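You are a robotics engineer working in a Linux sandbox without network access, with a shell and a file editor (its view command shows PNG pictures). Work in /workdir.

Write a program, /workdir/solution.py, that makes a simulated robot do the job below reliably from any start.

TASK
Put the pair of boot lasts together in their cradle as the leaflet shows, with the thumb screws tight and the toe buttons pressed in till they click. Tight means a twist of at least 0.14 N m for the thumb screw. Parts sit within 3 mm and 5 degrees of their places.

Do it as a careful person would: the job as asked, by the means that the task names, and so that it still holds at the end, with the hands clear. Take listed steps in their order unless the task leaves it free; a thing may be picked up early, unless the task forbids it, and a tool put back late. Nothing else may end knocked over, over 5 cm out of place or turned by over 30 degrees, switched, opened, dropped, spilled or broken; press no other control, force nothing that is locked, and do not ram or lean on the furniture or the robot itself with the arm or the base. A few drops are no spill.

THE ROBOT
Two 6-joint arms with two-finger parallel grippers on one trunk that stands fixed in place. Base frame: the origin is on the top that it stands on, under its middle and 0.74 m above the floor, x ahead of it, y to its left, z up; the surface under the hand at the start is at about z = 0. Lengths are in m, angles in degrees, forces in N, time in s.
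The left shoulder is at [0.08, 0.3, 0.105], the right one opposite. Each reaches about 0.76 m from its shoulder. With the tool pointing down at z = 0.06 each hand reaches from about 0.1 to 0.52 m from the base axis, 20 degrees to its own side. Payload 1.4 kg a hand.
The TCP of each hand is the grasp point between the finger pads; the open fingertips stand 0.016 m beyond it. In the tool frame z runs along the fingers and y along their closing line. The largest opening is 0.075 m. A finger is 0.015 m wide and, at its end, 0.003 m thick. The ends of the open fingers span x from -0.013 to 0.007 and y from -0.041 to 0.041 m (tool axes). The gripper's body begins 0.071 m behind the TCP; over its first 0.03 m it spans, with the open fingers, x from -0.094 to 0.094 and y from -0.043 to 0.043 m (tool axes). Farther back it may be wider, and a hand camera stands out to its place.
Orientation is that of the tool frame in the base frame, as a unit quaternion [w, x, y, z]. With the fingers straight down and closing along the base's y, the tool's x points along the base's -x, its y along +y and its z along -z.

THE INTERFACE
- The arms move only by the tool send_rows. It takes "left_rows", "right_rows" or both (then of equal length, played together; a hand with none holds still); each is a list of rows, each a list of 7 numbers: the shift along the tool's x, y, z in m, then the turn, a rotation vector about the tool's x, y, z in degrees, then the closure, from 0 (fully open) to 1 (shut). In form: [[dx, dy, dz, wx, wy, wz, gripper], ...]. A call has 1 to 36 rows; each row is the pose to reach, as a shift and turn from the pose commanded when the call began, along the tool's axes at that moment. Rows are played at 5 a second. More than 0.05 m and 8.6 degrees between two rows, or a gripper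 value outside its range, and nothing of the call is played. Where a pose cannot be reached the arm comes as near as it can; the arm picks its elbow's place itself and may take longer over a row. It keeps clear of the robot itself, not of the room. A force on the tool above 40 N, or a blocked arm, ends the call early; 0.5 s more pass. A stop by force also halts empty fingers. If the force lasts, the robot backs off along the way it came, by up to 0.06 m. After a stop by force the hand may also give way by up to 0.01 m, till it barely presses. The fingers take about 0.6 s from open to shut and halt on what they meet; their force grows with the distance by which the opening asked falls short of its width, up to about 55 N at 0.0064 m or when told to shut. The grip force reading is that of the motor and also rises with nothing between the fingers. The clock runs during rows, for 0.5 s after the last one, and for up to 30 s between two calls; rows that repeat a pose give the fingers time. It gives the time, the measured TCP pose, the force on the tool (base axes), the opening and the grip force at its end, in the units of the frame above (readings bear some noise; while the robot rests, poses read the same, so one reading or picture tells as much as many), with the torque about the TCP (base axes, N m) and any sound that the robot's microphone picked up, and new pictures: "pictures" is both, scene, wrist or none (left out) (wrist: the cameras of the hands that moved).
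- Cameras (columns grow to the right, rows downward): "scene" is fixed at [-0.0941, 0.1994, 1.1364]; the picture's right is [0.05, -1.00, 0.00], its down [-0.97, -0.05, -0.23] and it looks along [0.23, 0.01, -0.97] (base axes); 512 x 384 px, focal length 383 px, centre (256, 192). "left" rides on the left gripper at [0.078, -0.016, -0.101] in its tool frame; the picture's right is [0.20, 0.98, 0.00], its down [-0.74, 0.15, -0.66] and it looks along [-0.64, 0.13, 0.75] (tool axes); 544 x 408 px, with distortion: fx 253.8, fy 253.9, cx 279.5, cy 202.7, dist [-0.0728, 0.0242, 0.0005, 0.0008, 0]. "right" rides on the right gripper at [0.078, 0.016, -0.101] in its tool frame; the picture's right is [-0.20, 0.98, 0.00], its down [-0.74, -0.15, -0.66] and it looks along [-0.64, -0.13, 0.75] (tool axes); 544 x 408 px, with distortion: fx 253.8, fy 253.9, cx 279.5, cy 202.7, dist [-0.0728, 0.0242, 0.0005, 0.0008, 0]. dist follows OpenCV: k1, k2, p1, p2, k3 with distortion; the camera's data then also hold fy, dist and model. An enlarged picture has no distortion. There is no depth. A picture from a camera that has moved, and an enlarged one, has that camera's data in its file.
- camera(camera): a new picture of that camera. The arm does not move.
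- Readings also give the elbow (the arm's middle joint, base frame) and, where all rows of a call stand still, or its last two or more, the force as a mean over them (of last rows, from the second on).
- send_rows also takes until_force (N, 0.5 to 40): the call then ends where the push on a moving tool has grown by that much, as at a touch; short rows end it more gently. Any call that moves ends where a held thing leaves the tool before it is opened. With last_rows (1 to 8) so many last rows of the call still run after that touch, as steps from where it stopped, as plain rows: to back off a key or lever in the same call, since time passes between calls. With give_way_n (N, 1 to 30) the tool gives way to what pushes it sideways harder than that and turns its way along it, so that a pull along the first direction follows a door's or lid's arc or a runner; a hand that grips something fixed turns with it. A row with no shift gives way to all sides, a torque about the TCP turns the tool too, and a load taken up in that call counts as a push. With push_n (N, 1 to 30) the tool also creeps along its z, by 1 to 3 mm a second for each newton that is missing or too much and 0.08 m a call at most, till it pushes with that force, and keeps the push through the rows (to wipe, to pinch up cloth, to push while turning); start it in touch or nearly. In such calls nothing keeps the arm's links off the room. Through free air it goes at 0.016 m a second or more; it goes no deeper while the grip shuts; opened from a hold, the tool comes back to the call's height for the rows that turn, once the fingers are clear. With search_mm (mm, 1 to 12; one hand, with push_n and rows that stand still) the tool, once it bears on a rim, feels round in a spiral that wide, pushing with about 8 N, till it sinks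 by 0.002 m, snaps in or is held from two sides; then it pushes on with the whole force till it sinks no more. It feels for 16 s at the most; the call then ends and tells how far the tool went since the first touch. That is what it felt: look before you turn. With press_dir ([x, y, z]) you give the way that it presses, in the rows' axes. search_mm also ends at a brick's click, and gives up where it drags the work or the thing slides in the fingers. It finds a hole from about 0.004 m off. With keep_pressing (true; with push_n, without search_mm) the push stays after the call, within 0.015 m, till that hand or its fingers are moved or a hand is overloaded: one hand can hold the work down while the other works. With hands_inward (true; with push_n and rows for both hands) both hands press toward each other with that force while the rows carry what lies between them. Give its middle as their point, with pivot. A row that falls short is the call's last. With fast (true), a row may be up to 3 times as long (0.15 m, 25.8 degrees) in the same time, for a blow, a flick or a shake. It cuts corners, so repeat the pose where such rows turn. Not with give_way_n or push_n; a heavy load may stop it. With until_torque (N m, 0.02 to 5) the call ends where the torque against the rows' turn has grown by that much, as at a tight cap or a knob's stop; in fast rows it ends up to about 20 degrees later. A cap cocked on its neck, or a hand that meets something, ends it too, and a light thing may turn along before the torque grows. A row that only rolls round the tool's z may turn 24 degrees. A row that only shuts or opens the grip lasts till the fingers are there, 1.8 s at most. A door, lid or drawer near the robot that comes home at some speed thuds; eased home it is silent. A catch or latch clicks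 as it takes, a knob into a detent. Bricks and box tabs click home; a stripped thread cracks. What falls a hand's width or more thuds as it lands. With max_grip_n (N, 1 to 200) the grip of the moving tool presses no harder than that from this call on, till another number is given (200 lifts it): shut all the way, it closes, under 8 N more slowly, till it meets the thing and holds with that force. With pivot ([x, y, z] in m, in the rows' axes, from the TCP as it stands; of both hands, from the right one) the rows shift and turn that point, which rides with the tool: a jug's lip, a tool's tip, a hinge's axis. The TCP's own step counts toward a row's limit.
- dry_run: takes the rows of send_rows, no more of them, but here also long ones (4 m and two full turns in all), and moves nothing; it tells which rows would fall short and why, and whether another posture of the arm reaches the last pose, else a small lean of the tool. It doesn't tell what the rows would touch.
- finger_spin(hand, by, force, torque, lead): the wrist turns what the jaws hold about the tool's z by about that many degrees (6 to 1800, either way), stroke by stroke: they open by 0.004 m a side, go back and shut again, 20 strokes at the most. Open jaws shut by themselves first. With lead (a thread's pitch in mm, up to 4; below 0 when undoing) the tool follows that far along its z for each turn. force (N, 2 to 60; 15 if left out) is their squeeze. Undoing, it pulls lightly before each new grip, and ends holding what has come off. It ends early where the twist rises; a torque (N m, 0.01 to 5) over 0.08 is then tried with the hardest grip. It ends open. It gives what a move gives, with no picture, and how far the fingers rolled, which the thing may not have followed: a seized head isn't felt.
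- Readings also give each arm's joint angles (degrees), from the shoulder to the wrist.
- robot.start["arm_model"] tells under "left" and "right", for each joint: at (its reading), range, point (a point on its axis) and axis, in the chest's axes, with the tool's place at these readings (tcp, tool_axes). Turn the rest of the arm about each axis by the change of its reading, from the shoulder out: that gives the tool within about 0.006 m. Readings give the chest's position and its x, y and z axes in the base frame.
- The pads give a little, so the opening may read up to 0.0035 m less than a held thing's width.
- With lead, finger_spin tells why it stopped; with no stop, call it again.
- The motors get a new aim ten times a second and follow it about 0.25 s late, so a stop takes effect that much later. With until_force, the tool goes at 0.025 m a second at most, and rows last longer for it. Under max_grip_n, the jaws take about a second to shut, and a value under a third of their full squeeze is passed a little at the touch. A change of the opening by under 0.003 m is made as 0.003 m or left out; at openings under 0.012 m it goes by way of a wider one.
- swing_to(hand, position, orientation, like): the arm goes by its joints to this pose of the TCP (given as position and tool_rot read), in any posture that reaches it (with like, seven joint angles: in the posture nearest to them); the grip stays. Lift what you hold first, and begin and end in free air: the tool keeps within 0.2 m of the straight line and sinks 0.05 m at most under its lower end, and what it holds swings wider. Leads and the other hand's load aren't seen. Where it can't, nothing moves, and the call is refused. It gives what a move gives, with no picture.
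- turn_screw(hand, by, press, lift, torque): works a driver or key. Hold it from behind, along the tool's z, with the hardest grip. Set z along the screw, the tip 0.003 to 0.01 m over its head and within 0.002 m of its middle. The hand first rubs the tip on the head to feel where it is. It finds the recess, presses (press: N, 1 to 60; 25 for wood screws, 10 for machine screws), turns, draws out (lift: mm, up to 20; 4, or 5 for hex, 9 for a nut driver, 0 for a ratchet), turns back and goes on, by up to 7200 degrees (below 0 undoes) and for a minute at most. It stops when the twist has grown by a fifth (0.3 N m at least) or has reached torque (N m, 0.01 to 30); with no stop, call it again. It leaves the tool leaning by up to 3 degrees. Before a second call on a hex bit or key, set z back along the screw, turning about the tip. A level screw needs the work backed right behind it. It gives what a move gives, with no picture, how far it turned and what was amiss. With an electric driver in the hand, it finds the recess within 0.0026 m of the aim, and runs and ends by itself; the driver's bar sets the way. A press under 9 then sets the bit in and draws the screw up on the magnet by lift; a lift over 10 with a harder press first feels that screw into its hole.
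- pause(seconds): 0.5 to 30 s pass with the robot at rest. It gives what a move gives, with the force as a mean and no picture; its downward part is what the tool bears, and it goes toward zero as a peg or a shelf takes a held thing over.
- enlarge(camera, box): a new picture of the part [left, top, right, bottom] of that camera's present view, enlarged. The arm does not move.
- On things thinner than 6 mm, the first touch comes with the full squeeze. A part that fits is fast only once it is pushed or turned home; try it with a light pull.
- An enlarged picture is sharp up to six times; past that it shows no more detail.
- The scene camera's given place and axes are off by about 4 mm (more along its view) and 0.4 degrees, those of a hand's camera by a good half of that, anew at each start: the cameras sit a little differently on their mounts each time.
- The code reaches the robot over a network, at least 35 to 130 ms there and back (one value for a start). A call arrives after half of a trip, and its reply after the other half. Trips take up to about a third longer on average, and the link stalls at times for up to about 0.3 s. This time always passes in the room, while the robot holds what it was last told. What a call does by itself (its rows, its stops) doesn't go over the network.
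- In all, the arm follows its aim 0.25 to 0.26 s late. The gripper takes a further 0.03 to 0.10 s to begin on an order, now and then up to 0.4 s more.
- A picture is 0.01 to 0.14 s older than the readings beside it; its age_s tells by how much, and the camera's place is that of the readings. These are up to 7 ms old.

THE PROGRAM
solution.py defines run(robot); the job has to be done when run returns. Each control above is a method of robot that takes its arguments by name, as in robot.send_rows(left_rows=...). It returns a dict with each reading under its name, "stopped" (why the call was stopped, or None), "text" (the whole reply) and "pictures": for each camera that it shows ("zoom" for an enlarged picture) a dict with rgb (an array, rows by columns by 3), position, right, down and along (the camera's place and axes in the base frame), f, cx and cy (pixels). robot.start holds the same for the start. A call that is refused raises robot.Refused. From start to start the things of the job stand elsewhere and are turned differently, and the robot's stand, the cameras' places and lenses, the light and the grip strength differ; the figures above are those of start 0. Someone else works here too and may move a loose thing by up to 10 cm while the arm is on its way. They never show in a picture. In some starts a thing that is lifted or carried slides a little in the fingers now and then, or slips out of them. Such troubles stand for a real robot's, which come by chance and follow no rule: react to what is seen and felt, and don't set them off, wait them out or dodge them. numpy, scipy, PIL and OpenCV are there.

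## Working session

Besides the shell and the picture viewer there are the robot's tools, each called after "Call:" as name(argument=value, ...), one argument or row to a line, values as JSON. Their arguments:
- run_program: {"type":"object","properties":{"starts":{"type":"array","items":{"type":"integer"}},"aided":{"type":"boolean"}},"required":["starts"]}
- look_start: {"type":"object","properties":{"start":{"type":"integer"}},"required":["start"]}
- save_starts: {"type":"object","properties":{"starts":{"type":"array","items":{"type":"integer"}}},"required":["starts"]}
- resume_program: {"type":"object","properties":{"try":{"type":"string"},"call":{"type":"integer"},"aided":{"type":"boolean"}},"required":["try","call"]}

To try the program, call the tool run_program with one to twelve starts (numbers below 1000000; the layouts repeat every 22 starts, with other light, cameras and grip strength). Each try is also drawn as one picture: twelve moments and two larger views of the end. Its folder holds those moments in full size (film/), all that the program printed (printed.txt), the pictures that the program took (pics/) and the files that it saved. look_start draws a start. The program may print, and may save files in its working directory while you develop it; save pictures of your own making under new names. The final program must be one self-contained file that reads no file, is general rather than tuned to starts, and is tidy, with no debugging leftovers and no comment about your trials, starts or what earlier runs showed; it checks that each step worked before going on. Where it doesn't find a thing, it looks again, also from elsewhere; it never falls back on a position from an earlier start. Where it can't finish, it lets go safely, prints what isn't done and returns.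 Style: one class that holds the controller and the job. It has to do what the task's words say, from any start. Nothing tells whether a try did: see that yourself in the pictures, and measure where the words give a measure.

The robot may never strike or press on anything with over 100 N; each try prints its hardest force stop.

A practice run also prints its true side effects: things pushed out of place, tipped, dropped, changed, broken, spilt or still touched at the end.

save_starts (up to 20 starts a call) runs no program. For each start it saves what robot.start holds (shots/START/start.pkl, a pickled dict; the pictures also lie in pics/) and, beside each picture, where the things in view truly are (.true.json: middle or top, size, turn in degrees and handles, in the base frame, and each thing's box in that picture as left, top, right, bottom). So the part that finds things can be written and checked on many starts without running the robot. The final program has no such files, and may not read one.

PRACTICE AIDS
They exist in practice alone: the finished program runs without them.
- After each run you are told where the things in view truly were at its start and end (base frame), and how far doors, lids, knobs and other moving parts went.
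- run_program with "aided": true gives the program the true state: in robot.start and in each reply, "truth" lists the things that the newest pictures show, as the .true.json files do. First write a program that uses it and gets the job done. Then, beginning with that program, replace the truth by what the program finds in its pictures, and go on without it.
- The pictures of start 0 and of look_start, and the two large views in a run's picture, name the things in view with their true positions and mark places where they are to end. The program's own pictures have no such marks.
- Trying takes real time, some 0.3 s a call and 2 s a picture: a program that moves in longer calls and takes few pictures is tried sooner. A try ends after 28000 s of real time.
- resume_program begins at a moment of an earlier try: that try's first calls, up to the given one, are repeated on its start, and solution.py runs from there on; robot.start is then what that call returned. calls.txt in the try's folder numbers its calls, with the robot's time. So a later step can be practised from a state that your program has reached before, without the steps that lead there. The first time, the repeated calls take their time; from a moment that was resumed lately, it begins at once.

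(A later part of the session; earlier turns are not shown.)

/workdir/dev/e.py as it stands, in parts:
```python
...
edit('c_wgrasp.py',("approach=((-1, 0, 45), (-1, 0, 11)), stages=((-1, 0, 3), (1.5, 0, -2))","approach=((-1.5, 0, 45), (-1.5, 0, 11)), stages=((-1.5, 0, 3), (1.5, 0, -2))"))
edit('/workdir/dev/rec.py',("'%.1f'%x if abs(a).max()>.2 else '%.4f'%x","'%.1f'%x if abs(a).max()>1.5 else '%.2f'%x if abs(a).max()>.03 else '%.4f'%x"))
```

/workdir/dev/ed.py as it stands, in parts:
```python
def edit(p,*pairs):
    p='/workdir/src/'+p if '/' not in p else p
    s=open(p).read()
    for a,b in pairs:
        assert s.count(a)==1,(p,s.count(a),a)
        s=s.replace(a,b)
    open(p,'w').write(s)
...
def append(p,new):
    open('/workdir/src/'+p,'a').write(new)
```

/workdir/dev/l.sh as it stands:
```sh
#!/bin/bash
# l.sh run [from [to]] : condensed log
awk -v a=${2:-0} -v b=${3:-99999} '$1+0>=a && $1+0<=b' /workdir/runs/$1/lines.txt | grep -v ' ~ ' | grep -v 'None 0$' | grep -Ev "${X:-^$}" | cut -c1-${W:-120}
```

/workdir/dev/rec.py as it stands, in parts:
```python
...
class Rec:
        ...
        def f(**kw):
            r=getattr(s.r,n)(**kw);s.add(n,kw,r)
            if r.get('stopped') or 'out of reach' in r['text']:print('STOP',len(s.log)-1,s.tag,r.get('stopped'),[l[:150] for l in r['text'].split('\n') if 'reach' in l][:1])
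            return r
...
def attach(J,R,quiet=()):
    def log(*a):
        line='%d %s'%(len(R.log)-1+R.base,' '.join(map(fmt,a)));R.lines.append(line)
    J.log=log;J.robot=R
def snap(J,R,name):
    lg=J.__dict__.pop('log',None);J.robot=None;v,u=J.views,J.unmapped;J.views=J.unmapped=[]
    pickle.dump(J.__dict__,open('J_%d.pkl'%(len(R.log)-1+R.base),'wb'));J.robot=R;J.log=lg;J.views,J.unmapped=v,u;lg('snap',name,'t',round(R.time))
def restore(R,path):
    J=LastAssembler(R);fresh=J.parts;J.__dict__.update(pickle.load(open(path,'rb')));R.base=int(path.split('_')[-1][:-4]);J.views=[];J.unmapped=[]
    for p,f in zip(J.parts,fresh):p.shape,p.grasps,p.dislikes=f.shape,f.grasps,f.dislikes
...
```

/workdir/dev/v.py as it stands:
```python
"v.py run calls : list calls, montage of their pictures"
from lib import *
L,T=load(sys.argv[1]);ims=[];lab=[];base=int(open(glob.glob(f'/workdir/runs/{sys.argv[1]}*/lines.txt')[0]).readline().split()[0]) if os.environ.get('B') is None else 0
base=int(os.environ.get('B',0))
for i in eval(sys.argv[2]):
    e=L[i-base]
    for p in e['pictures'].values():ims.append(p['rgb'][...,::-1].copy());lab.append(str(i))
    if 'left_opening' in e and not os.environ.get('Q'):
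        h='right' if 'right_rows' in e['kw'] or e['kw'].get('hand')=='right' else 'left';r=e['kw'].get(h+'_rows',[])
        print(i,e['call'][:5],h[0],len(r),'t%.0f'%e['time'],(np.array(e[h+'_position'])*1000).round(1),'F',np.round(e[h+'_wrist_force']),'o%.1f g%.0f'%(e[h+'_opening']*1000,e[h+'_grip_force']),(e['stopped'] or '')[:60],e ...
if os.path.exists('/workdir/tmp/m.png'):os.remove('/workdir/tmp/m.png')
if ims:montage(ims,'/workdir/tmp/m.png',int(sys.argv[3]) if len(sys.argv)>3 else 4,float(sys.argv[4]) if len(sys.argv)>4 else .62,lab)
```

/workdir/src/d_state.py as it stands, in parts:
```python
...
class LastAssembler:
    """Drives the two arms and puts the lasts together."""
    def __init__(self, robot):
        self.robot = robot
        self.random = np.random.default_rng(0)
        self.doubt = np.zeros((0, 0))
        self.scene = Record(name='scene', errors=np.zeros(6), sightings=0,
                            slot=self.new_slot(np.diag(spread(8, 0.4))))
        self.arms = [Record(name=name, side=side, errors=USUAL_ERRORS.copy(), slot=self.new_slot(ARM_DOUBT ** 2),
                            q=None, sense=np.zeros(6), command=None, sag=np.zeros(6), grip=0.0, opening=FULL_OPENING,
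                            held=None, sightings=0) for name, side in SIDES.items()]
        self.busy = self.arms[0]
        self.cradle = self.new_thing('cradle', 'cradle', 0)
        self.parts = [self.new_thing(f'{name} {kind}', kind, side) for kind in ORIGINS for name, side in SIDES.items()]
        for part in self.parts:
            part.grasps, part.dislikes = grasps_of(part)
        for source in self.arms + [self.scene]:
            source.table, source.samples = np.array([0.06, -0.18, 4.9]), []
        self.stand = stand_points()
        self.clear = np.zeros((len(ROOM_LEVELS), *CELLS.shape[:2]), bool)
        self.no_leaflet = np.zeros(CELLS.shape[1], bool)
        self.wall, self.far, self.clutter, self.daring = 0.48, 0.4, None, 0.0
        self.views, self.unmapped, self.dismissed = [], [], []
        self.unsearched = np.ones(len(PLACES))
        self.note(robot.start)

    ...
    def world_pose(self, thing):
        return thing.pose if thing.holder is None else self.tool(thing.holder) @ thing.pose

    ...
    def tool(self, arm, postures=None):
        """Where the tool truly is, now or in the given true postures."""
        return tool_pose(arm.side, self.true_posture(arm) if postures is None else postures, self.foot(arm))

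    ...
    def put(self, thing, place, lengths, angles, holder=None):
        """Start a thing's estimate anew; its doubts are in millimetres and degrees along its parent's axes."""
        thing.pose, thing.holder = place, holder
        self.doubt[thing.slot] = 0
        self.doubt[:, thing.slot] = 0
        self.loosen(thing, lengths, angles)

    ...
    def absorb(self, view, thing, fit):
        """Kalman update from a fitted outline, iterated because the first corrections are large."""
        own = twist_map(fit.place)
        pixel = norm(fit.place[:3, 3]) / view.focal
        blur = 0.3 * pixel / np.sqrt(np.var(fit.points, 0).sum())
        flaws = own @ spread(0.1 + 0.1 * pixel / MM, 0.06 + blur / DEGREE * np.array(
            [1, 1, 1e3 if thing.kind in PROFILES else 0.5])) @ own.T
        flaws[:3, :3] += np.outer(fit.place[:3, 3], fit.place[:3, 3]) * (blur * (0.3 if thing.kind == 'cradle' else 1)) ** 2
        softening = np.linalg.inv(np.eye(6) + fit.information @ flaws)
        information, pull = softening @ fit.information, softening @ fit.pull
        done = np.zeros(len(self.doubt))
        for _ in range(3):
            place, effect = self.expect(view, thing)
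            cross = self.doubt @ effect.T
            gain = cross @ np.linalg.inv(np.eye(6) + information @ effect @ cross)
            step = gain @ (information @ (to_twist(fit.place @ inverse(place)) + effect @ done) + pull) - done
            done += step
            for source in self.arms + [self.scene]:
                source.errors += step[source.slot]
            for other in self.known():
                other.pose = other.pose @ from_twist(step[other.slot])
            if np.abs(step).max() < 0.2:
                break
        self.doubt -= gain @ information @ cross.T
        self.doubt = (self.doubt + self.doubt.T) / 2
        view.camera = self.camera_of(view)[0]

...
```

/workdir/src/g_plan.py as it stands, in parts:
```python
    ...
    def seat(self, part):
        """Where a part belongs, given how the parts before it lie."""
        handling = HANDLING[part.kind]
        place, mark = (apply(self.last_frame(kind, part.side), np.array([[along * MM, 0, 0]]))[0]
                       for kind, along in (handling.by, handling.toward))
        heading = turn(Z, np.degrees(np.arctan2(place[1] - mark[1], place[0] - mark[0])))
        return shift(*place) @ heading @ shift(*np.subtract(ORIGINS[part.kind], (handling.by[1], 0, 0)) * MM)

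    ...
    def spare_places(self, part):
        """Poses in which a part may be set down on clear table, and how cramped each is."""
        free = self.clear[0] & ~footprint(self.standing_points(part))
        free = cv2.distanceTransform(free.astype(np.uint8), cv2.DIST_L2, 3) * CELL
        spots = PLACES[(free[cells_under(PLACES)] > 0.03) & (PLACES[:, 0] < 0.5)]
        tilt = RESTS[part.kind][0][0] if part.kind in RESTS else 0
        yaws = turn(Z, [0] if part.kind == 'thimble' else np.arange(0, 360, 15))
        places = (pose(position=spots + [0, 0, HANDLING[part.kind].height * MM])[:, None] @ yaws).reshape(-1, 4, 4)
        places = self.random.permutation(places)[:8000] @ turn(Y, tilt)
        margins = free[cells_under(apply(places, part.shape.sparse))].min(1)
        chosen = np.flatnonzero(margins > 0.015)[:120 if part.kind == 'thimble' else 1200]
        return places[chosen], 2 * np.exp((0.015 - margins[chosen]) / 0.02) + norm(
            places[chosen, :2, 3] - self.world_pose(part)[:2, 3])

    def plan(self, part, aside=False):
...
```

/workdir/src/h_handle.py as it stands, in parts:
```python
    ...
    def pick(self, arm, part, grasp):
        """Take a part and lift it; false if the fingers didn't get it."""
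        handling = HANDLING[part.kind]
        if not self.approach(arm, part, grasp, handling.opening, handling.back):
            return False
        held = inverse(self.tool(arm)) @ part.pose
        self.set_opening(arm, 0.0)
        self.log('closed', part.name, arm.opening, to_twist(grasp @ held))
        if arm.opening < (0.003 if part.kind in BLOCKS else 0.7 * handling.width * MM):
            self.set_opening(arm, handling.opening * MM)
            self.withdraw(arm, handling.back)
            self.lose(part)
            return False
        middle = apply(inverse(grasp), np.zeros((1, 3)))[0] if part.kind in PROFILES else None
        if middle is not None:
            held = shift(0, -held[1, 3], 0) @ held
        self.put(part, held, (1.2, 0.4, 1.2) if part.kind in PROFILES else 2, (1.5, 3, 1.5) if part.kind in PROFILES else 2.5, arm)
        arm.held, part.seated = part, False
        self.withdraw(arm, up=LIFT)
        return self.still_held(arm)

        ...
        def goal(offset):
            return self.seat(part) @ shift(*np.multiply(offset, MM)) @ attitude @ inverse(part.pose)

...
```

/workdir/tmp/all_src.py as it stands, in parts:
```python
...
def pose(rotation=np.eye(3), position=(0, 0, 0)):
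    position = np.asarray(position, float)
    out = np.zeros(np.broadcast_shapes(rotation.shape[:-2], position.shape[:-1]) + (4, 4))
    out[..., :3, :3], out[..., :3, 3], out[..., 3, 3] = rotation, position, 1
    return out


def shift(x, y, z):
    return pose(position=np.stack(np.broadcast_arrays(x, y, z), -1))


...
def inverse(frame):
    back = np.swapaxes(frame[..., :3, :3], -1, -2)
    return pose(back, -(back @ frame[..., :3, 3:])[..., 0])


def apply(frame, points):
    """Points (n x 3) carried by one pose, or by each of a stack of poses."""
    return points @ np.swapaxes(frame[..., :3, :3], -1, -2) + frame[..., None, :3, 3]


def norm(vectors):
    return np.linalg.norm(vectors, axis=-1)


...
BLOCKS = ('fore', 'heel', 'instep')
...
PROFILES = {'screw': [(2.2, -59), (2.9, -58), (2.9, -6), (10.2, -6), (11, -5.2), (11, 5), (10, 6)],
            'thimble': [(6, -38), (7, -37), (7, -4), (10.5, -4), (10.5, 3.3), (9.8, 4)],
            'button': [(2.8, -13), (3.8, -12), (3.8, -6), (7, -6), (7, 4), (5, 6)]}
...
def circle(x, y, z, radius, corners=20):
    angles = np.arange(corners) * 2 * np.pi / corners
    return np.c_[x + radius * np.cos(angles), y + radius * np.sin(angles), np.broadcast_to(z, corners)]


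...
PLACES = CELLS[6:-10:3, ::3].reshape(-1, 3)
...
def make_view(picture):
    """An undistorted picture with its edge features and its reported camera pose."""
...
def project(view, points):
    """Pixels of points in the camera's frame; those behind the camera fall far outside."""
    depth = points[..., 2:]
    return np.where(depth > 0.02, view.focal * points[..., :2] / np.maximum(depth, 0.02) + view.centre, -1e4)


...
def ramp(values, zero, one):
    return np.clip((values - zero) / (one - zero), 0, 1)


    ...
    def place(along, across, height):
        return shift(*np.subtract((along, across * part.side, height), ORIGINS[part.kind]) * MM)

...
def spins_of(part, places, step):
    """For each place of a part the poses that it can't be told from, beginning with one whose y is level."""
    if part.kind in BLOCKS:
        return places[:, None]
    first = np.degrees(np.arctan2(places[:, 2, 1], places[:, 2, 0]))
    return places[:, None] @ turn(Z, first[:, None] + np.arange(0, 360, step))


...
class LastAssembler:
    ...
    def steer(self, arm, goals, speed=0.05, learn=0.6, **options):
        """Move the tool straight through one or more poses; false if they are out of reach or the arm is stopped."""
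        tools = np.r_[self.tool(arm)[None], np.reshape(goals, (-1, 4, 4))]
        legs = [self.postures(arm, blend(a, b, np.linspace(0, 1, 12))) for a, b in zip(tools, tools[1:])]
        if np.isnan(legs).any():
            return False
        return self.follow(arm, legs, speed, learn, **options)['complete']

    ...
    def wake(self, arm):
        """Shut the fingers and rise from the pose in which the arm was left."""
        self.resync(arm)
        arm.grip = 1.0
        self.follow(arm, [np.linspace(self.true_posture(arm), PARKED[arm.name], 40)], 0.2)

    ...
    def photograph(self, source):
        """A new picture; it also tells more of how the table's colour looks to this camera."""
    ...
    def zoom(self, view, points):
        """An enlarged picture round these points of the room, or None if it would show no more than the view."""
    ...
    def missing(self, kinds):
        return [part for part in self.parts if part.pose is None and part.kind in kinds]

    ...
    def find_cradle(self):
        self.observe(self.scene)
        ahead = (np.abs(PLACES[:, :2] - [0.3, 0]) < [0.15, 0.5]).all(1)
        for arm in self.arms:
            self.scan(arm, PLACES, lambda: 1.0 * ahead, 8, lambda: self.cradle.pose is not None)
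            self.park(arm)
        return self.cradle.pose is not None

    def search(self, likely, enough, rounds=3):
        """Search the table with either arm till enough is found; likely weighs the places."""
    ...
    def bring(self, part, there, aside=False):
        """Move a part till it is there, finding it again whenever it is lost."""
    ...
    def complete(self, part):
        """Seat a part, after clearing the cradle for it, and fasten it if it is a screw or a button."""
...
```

View /workdir/runs/021_start9/film.png

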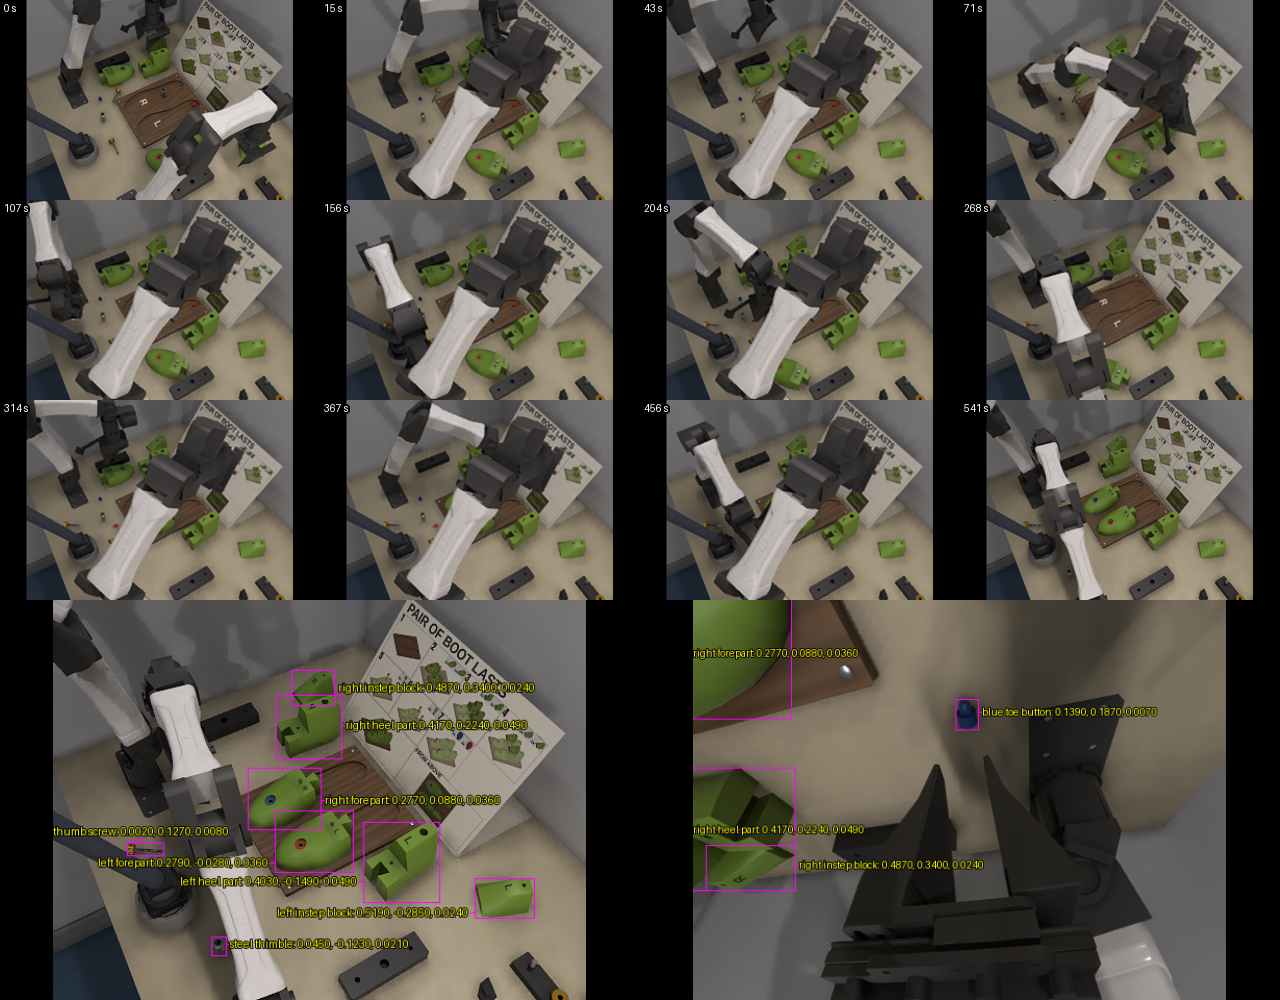

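```bash
cd /workdir/dev; cat > e7.py <<'EOF'
from ed import *
edit('d_state.py',("= 0.48, 0.4, None, 0.0","= 0.41, 0.4, None, 0.0"),
("""        flaws[:3, :3] += np.outer(fit.place[:3, 3], fit.place[:3, 3]) * (blur * (0.3 if thing.kind == 'cradle' else 1)) ** 2
""","""        scaling = 0.3 * blur if thing.kind == 'cradle' else blur + 0.05 * (thing.kind in PROFILES)
        flaws[:3, :3] += np.outer(fit.place[:3, 3], fit.place[:3, 3]) * scaling ** 2
"""))
edit('h_handle.py',("""        middle = apply(inverse(grasp), np.zeros((1, 3)))[0] if part.kind in PROFILES else None
        if middle is not None:
            held = shift(0, -held[1, 3], 0) @ held
        self.put(part, held, (1.2, 0.4, 1.2) if part.kind in PROFILES else 2, (1.5, 3, 1.5) if part.kind in PROFILES else 2.5, arm)
""","""        if part.kind in BLOCKS:
            self.put(part, held, 2, 2.5, arm)
        else:
            self.put(part, shift(0, -held[1, 3], 0) @ held, (1.2, 0.4, 1.2), (1.5, 9 if part.kind == 'button' else 3, 1.5), arm)
"""))
edit('g_plan.py',("""        return places[chosen], 2 * np.exp((0.015 - margins[chosen]) / 0.02) + norm(
            places[chosen, :2, 3] - self.world_pose(part)[:2, 3])
""","""        places, cramped = places[chosen], 2 * np.exp((0.015 - margins[chosen]) / 0.02)
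        return places, cramped + 3 * ramp(places[:, 0, 3], 0.15, 0) + norm((places - self.world_pose(part))[:, :2, 3])
"""))
edit('rec.py' and '/workdir/dev/rec.py',("    J.log=log;J.robot=R\n","""    J.log=log;J.robot=R
    def absorb(view,thing,fit):
        R.log[-1].setdefault('fits',[]).append((thing.name,project(view,apply(fit.place,fit.points)).astype(np.float16),fit.matched.astype(np.float16)))
        LastAssembler.absorb(J,view,thing,fit)
    J.absorb=absorb
"""),("lg=J.__dict__.pop('log',None);","lg=J.__dict__.pop('log',None);ab=J.__dict__.pop('absorb');"),("J.log=lg;","J.log=lg;J.absorb=ab;"))
edit('/workdir/dev/v.py',("ims.append(p['rgb'][...,::-1].copy());","ims.append(overlay(e,p));"))
open('lib.py','a').write('''def overlay(e,p):
    if not e.get('fits') or os.environ.get('N'):return p['rgb'][...,::-1].copy()
    im=make_view(p).rgb[...,::-1].copy()
    for n,U,M in e['fits']:
        for u,m in zip(U.astype(float),M):
            if abs(u).max()<3000:cv2.circle(im,tuple(np.round(u*16).astype(int).tolist()),14,(0,255,255) if m>.4 else (255,0,255),-1,cv2.LINE_AA,4)
    return im
''')
EOF
python3 e7.py
cat > x5.py <<'EOF'
def go(R):
    J=LastAssembler(R);attach(J,R)
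    def tr(tag,p):
        J.zoom(J.photograph(J.busy),apply(J.seat(p),2*p.shape.sparse))
        t=[t for t in R.truth.values() if t['name'].startswith(p.colour+' toe')][0];f=[t for t in R.truth.values() if t['name']==p.name.split()[0]+' forepart'][0]
        W=J.world_pose(p);e=(apply(W,np.array([[0,0,-.0035]]))[0]-apply(J.parts[0].pose,np.array([[.0007,0,.031]]))[0])*1000
        r=[e for e in R.log if e['call']=='send_rows'][-1]
        J.log('TRUTH',tag,(np.array(t['centre'])-f['centre'])*1000,t.get('tilt'),'est',e,round(np.degrees(np.arccos(W[2,2]))),'F',np.array(r[J.busy.name+'_wrist_force']),r.get('sound',''),r['stopped'])
    for a in J.arms:J.wake(a)
    J.find_cradle();p=J.parts[10];J.search(ramp(np.abs(PLACES[:, 1] - J.cradle.pose[1, 3]), 0.65, 0.45),lambda:p.pose is not None and not J.missing(BLOCKS),1)
    J.complete(J.parts[0]);snap(J,R,'fore')
    def lower(arm,p,goal):
        tr('aim',p)
        for z in (4,0,-5,-10,-17,-25,-33):
            J.steer(arm,goal((0,0,z)),.025,0);tr(z,p)
        J.steer(arm,J.tool(arm),.025,0)
        return True
    J.lower=lower
    J.check_seated=lambda arm,p:(tr('released',p),setattr(p,'seated',True))
    print(J.bring(p,lambda:p.seated))
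    print([l for e in R.log for l in e.get('text','').split('\n') if 'sound' in l or 'click' in l])
EOF
./mk.sh x5.py
```

```text
(no output)
```

Call:
run_program(
  starts=[1,2,18,3],
  aided=true,
)

```text
start 1: the program ran to its end; ended at 230 s after 154 calls; force stops 1, the hardest at 50 N; side effects: none; picture: runs/022_start1/film.png
truly, at the start (base frame, m): left forepart middle [0.196, 0.188, 0.031], turned -10.0 degrees; left heel part middle [0.372, 0.179, 0.049], turned 175.0 degrees; left instep block middle [0.487, 0.079, 0.024], turned -166.0 degrees; steel thimble middle [0.141, 0.093, 0.021], turned -92.0 degrees; right forepart middle [0.243, 0.569, 0.031], turned 167.0 degrees; right heel part middle [0.417, 0.574, 0.049], turned 177.0 degrees; right instep block middle [0.426, 0.694, 0.024], turned -167.0 degrees; steel thimble middle [0.113, 0.422, 0.021], turned -69.0 degrees; thumb screw middle [0.264, 0.058, 0.036], turned 55.0 degrees; thumb screw middle [0.123, 0.695, 0.007], turned 117.0 degrees; blue toe button middle [0.113, 0.598, 0.007], turned 23.0 degrees; blue mould frame middle [0.418, -0.35, 0.016], turned -90.0 degrees; brass size insert middle [0.385, -0.135, 0.008], turned -90.0 degrees; leaflet middle [0.597, -0.35, 0.133], turned -90.0 degrees; thumb nut middle [0.468, -0.118, 0.027], turned 90.0 degrees; leaflet middle [0.6, 0.382, 0.133], turned -91.0 degrees
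truly, at the end (base frame, m): left forepart middle [0.282, 0.322, 0.036], turned 179.0 degrees; left heel part middle [0.372, 0.179, 0.049], turned 175.0 degrees; left instep block middle [0.487, 0.079, 0.024], turned -166.0 degrees; steel thimble middle [0.141, 0.093, 0.021], turned -92.0 degrees; right forepart middle [0.243, 0.569, 0.031], turned 167.0 degrees; right heel part middle [0.417, 0.574, 0.049], turned 177.0 degrees; right instep block middle [0.426, 0.694, 0.024], turned -167.0 degrees; steel thimble middle [0.113, 0.422, 0.021], turned -69.0 degrees; thumb screw middle [0.264, 0.058, 0.036], turned 55.0 degrees; red toe button middle [0.255, 0.322, 0.042], turned 93.0 degrees; thumb screw middle [0.123, 0.695, 0.007], turned 117.0 degrees; blue toe button middle [0.113, 0.598, 0.007], turned 23.0 degrees; leaflet middle [0.6, 0.382, 0.133], turned -91.0 degrees; black tread block middle [0.099, -0.018, 0.01], turned -89.0 degrees; brass size insert middle [0.385, -0.135, 0.008], turned -90.0 degrees; thumb nut middle [0.468, -0.118, 0.027], turned 90.0 degrees
STOP 145  stopped in row 4 (left hand): the force on the tool passed its limit at 50 N (the readings are from after the stop); the commanded pose is now the measured one []
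True
[]

start 2: the program ran to its end; ended at 206 s after 141 calls; force stops 0; side effects: none; picture: runs/022_start2/film.png
truly, at the start (base frame, m): left forepart middle [0.252, -0.02, 0.031], turned -177.0 degrees; left heel part middle [0.417, -0.014, 0.049], turned -177.0 degrees; left instep block middle [0.509, -0.109, 0.024], turned 177.0 degrees; steel thimble middle [0.156, 0.065, 0.021], turned 162.0 degrees; right forepart middle [0.221, 0.396, 0.031], turned 170.0 degrees; right heel part middle [0.417, 0.374, 0.049], turned 177.0 degrees; right instep block middle [0.523, 0.487, 0.024], turned -165.0 degrees; steel thimble middle [0.292, 0.124, 0.026], turned 80.0 degrees; thumb screw middle [0.106, -0.125, 0.007], turned -179.0 degrees; red toe button middle [0.25, -0.202, 0.007], turned 97.0 degrees; thumb screw middle [0.072, 0.174, 0.008], turned 28.0 degrees; blue toe button middle [0.339, 0.538, 0.007], turned -114.0 degrees; thumb nut middle [0.468, -0.318, 0.027], turned 90.0 degrees; brass size insert middle [0.385, -0.335, 0.008], turned -90.0 degrees; black tread block middle [0.386, -0.251, 0.01], turned -101.0 degrees; guide pin middle [0.468, -0.258, 0.027], turned 90.0 degrees
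truly, at the end (base frame, m): left forepart middle [0.281, 0.122, 0.036], turned 179.0 degrees; left heel part middle [0.417, -0.014, 0.049], turned -177.0 degrees; left instep block middle [0.509, -0.109, 0.024], turned 177.0 degrees; steel thimble middle [0.156, 0.065, 0.021], turned 162.0 degrees; right forepart middle [0.221, 0.396, 0.031], turned 170.0 degrees; right heel part middle [0.417, 0.374, 0.049], turned 177.0 degrees; right instep block middle [0.523, 0.487, 0.024], turned -165.0 degrees; steel thimble middle [0.406, 0.488, 0.021], turned 140.0 degrees; thumb screw middle [0.106, -0.125, 0.007], turned -179.0 degrees; red toe button middle [0.249, 0.122, 0.045], turned -174.0 degrees; black tread block middle [0.21, -0.248, 0.01], turned -117.0 degrees; leaflet middle [0.597, 0.18, 0.133], turned -90.0 degrees; orange tread block middle [0.3, -0.25, 0.01], turned -43.0 degrees; black tread block middle [0.386, -0.251, 0.01], turned -101.0 degrees
True
[]

start 18: the program ran to its end; ended at 194 s after 147 calls; force stops 1, the hardest at 46 N; side effects: none; picture: runs/022_start18/film.png
truly, at the start (base frame, m): left forepart middle [0.213, 0.212, 0.031], turned 177.0 degrees; left heel part middle [0.417, 0.186, 0.049], turned -177.0 degrees; left instep block middle [0.407, 0.06, 0.024], turned -179.0 degrees; steel thimble middle [0.237, 0.094, 0.021], turned -127.0 degrees; right forepart middle [0.099, 0.524, 0.031], turned 60.0 degrees; right heel part middle [0.381, 0.583, 0.049], turned -174.0 degrees; thumb screw middle [0.597, 0.112, 0.008], turned -142.0 degrees; red toe button middle [0.513, 0.104, 0.007], turned 123.0 degrees; thumb screw middle [0.105, 0.723, 0.008], turned 44.0 degrees; blue mould frame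 middle [0.418, -0.35, 0.016], turned -90.0 degrees; brass size insert middle [0.385, -0.135, 0.008], turned -90.0 degrees; leaflet middle [0.597, -0.35, 0.133], turned -90.0 degrees; thumb nut middle [0.468, -0.118, 0.027], turned 90.0 degrees; leaflet middle [0.587, 0.473, 0.133], turned -87.0 degrees; guide pin middle [0.468, -0.058, 0.027], turned 90.0 degrees; black tread block middle [0.215, -0.136, 0.01], turned -56.0 degrees
truly, at the end (base frame, m): left forepart middle [0.283, 0.321, 0.036], turned -179.0 degrees; left heel part middle [0.417, 0.186, 0.049], turned -177.0 degrees; left instep block middle [0.407, 0.06, 0.024], turned -179.0 degrees; steel thimble middle [0.237, 0.094, 0.021], turned -127.0 degrees; right forepart middle [0.099, 0.524, 0.031], turned 60.0 degrees; right heel part middle [0.381, 0.583, 0.049], turned -174.0 degrees; thumb screw middle [0.597, 0.112, 0.008], turned -142.0 degrees; red toe button middle [0.252, 0.321, 0.045], turned -162.0 degrees; thumb screw middle [0.105, 0.723, 0.008], turned 44.0 degrees; leaflet middle [0.587, 0.473, 0.133], turned -87.0 degrees; black tread block middle [0.21, -0.048, 0.01], turned -117.0 degrees; thumb nut middle [0.468, -0.118, 0.027], turned 90.0 degrees; orange tread block middle [0.3, -0.05, 0.01], turned -43.0 degrees; brass size insert middle [0.385, -0.135, 0.008], turned -90.0 degrees; black tread block middle [0.301, -0.135, 0.01], turned -97.0 degrees; blue mould frame middle [0.418, -0.35, 0.016], turned -90.0 degrees
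STOP 138  stopped in row 3 (left hand): the force on the tool passed its limit at 46 N (the readings are from after the stop); the commanded pose is now the measured one []
True
[]

start 3: the program ran to its end; ended at 272 s after 186 calls; force stops 0; side effects: last fore l is still touched; last plug l is still touched; picture: runs/022_start3/film.png
truly, at the start (base frame, m): left forepart middle [0.202, 0.03, 0.031], turned -177.0 degrees; left heel part middle [0.367, 0.036, 0.049], turned -177.0 degrees; left instep block middle [0.392, -0.06, 0.024], turned -174.0 degrees; steel thimble middle [0.124, 0.187, 0.021], turned -165.0 degrees; right forepart middle [0.054, 0.485, 0.031], turned -157.0 degrees; right heel part middle [0.302, 0.415, 0.049], turned -179.0 degrees; right instep block middle [0.349, 0.571, 0.024], turned -157.0 degrees; steel thimble middle [0.128, 0.257, 0.021], turned 18.0 degrees; thumb screw middle [0.054, 0.096, 0.007], turned 145.0 degrees; red toe button middle [0.29, -0.13, 0.007], turned -118.0 degrees; thumb screw middle [0.45, 0.508, 0.008], turned 106.0 degrees; thumb nut middle [0.418, -0.268, 0.027], turned 90.0 degrees; brass size insert middle [0.335, -0.285, 0.008], turned -90.0 degrees; guide pin middle [0.418, -0.208, 0.027], turned 90.0 degrees; leaflet middle [0.547, 0.23, 0.133], turned -90.0 degrees; black tread block middle [0.336, -0.201, 0.01], turned -101.0 degrees
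truly, at the end (base frame, m): left forepart middle [0.186, 0.159, 0.048], turned -179.0 degrees; left heel part middle [0.367, 0.036, 0.049], turned -177.0 degrees; left instep block middle [0.392, -0.06, 0.024], turned -174.0 degrees; steel thimble middle [0.153, 0.417, 0.021], turned -44.0 degrees; right forepart middle [0.054, 0.485, 0.031], turned -157.0 degrees; right heel part middle [0.302, 0.415, 0.049], turned -179.0 degrees; right instep block middle [0.349, 0.571, 0.024], turned -157.0 degrees; steel thimble middle [0.476, -0.162, 0.021], turned -116.0 degrees; thumb screw middle [0.054, 0.096, 0.007], turned 145.0 degrees; red toe button middle [0.159, 0.158, 0.053], turned 167.0 degrees; thumb screw middle [0.45, 0.508, 0.008], turned 106.0 degrees; blue toe button middle [0.203, 0.492, 0.007], turned -2.0 degrees; orange tread block middle [0.25, -0.2, 0.01], turned -43.0 degrees; leaflet middle [0.547, 0.23, 0.133], turned -90.0 degrees; black tread block middle [0.336, -0.201, 0.01], turned -101.0 degrees
True
[]
```

```bash
cd /workdir/dev; for s in 1 2 18 3; do echo == $s; ./l.sh 022_start$s | grep -E 'TRUTH|move left b|in hand' | tail -11; done
```

```text
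== 1
95 move left button (left 4.3 True)
109 in hand [0.5 -0.2 0.4 -1.3 -8.2 -0.4]
126 TRUTH aim [-28.0 0.0 18.0] 9 est [-27.5 -2.3 18.1] 0 F [-0.40 0.10 -0.80]  None
129 TRUTH 4 [-28.0 -1.0 10.0] 9 est [-27.8 -1.5 10.7] 0 F [1.50 -0.60 0.60]  None
132 TRUTH 0 [-27.0 -1.0 6.0] 9 est [-27.2 -2.0 6.6] 0 F [-1.4 0.9 3.3]  None
135 TRUTH -5 [-28.0 -1.0 6.0] 8 est [-25.0 -1.6 6.2] 1 F [-1.5 1.3 5.3]  None
138 TRUTH -10 [-27.0 -1.0 6.0] 7 est [-22.8 -1.5 6.2] 3 F [-2.4 2.0 7.7]  None
141 TRUTH -17 [-27.0 -1.0 7.0] 7 est [-21.2 -2.1 5.2] 3 F [-12.0 4.9 15.7]  None
144 TRUTH -25 [-27.0 -1.0 7.0] 7 est [-21.3 -2.3 4.6] 4 F [-17.3 8.2 21.5]  None
148 TRUTH -33 [-27.0 -1.0 8.0] 6 est [-21.4 -2.9 8.0] 5 F [-1.20 -0.20 0.70]  stopped in row 4 (left hand): the force on
154 TRUTH released [-27.0 0.0 6.0] 0 est [-21.3 -1.7 8.2] 5 F [0.30 0.20 -0.10]  None
== 2
85 move left button (right 4.8 True)
98 in hand [0.25 0.19 0.67 0.03 -1.19 0.11]
114 TRUTH aim [-26.0 1.0 17.0] 10 est [-25.7 1.3 18.8] 8 F [-0.70 -0.40 -0.30]  None
117 TRUTH 4 [-26.0 2.0 13.0] 9 est [-26.2 2.0 14.8] 7 F [0.70 -0.10 0.20]  None
120 TRUTH 0 [-26.0 1.0 13.0] 8 est [-24.6 2.1 14.6] 7 F [-0.4 -0.1 2.4]  None
123 TRUTH -5 [-26.0 1.0 13.0] 8 est [-24.4 1.9 14.4] 6 F [-0.6 -1.2 3.8]  None
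126 TRUTH -10 [-26.0 2.0 13.0] 7 est [-23.1 2.7 14.0] 5 F [-1.6 -0.9 5.5]  None
129 TRUTH -17 [-26.0 1.0 13.0] 5 est [-22.8 3.2 13.4] 4 F [-0.9 -3.0 5.4]  None
132 TRUTH -25 [-26.0 2.0 13.0] 4 est [-21.7 3.4 12.7] 3 F [-2.8 -2.2 7.2]  None
135 TRUTH -33 [-25.0 3.0 13.0] 4 est [-21.3 3.1 12.1] 3 F [-4.2 -2.8 9.2]  None
141 TRUTH released [-32.0 0.0 9.0] 49 est [-20.8 2.7 15.1] 2 F [0.50 -0.70 -0.70]  None
== 18
96 move left button (left 4 True)
108 in hand [-0.0 -0.2 0.6 -2.1 -7.1 -0.2]
119 TRUTH aim [-28.0 1.0 19.0] 10 est [-27.3 -0.3 18.7] 0 F [-0.50 -0.60 0.70]  None
122 TRUTH 4 [-27.0 2.0 12.0] 9 est [-26.8 -0.5 11.3] 1 F [-1.6 -0.4 1.2]  None
125 TRUTH 0 [-28.0 3.0 12.0] 9 est [-23.7 0.4 11.7] 1 F [-0.5 0.6 3.6]  None
128 TRUTH -5 [-28.0 2.0 12.0] 9 est [-22.1 -0.6 10.9] 2 F [-0.1 0.4 5.1]  None
131 TRUTH -10 [-26.0 1.0 12.0] 8 est [-20.2 -2.0 10.3] 3 F [-6.9 1.7 10.3]  None
134 TRUTH -17 [-26.0 2.0 12.0] 7 est [-20.5 -1.7 9.4] 4 F [-11.0 2.8 15.6]  None
137 TRUTH -25 [-24.0 1.0 13.0] 16 est [-18.0 -4.3 8.5] 6 F [-16.0 6.0 18.5]  None
141 TRUTH -33 [-25.0 -6.0 14.0] 17 est [-16.7 -8.7 13.2] 8 F [-3.1 -1.1 3.1]  stopped in row 3 (left hand): the force on
147 TRUTH released [-31.0 0.0 9.0] 40 est [-16.4 -8.9 13.9] 8 F [0.2 -1.8 -0.9]  None
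== 3
132 move left button (right 3.5 True)
145 in hand [1.9 0.0 0.7 -0.7 5.7 0.3]
159 TRUTH aim [-28.0 -1.0 18.0] 4 est [-26.6 -1.1 18.1] 7 F [-0.50 -0.70 -1.20]  None
162 TRUTH 4 [-27.0 1.0 12.0] 4 est [-25.5 0.8 11.2] 7 F [0.10 -1.00 0.70]  None
165 TRUTH 0 [-27.0 0.0 6.0] 5 est [-26.0 -0.2 5.8] 7 F [-0.20 0.40 0.20]  None
168 TRUTH -5 [-27.0 0.0 6.0] 4 est [-25.6 0.2 5.3] 7 F [-0.7 0.9 2.6]  None
171 TRUTH -10 [-28.0 1.0 6.0] 4 est [-25.0 0.8 5.1] 7 F [0.2 -0.3 3.7]  None
174 TRUTH -17 [-28.0 1.0 6.0] 3 est [-24.1 0.5 4.5] 6 F [-0.8 -1.3 5.9]  None
177 TRUTH -25 [-28.0 0.0 5.0] 2 est [-23.9 0.6 3.7] 5 F [-3.6 -1.1 8.0]  None
180 TRUTH -33 [-28.0 0.0 5.0] 1 est [-24.1 0.7 2.9] 5 F [-4.2 -2.0 9.2]  None
186 TRUTH released [-27.0 -1.0 5.0] 5 est [-24.3 -0.4 5.4] 4 F [-1.4 2.6 -3.2]  None
```

```bash
cd /workdir; wc -l src/*.py dev/*.py; cat dev/mk.sh; ls runs | tail -30
```

```text
   176 src/a_kin.py
   260 src/b_shapes.py
   285 src/c_vision.py
    77 src/c_wgrasp.py
   227 src/d_state.py
   196 src/e_motion.py
   375 src/f_search.py
   109 src/g_plan.py
   239 src/h_handle.py
    91 src/i_job.py
    47 dev/base.py
    19 dev/cal1.py
    38 dev/cal2.py
    44 dev/cal3.py
    20 dev/data.py
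     7 dev/e.py
    12 dev/e1.py
    21 dev/e2.py
    29 dev/e3.py
    25 dev/e4.py
    38 dev/e5.py
    15 dev/e6.py
    35 dev/e7.py
    12 dev/ed.py
    76 dev/fit1.py
    54 dev/kin.py
    12 dev/lay.py
    98 dev/lib.py
    26 dev/mock.py
    46 dev/rec.py
   100 dev/shapes.py
    13 dev/show.py
     8 dev/t.py
    10 dev/t10.py
    26 dev/t2.py
    31 dev/t3.py
    23 dev/t4.py
    19 dev/t5.py
     9 dev/t6.py
    41 dev/t7.py
    23 dev/t8.py
     6 dev/t9.py
     3 dev/tm.py
    19 dev/tm2.py
    12 dev/v.py
    88 dev/vis0.py
    30 dev/x1.py
    18 dev/x2.py
     8 dev/x3.py
     8 dev/x4.py
    21 dev/x5.py
  3225 total
#!/bin/bash
cd /workdir; cat src/[a-w]_*.py dev/rec.py dev/$1 > solution.py; python3 -m py_compile solution.py
006_start8
007_start4
008_start10
008_start12
008_start8
009_start11
009_start4
010_start11
011_start13
011_start16
011_start7
011_start8
012_start16
013_start11
014_start11
014_start6
015_start6
016_start6
017_start6
018_start6
019_start6
020_start6
021_start1
021_start17
021_start2
021_start9
022_start1
022_start18
022_start2
022_start3
```

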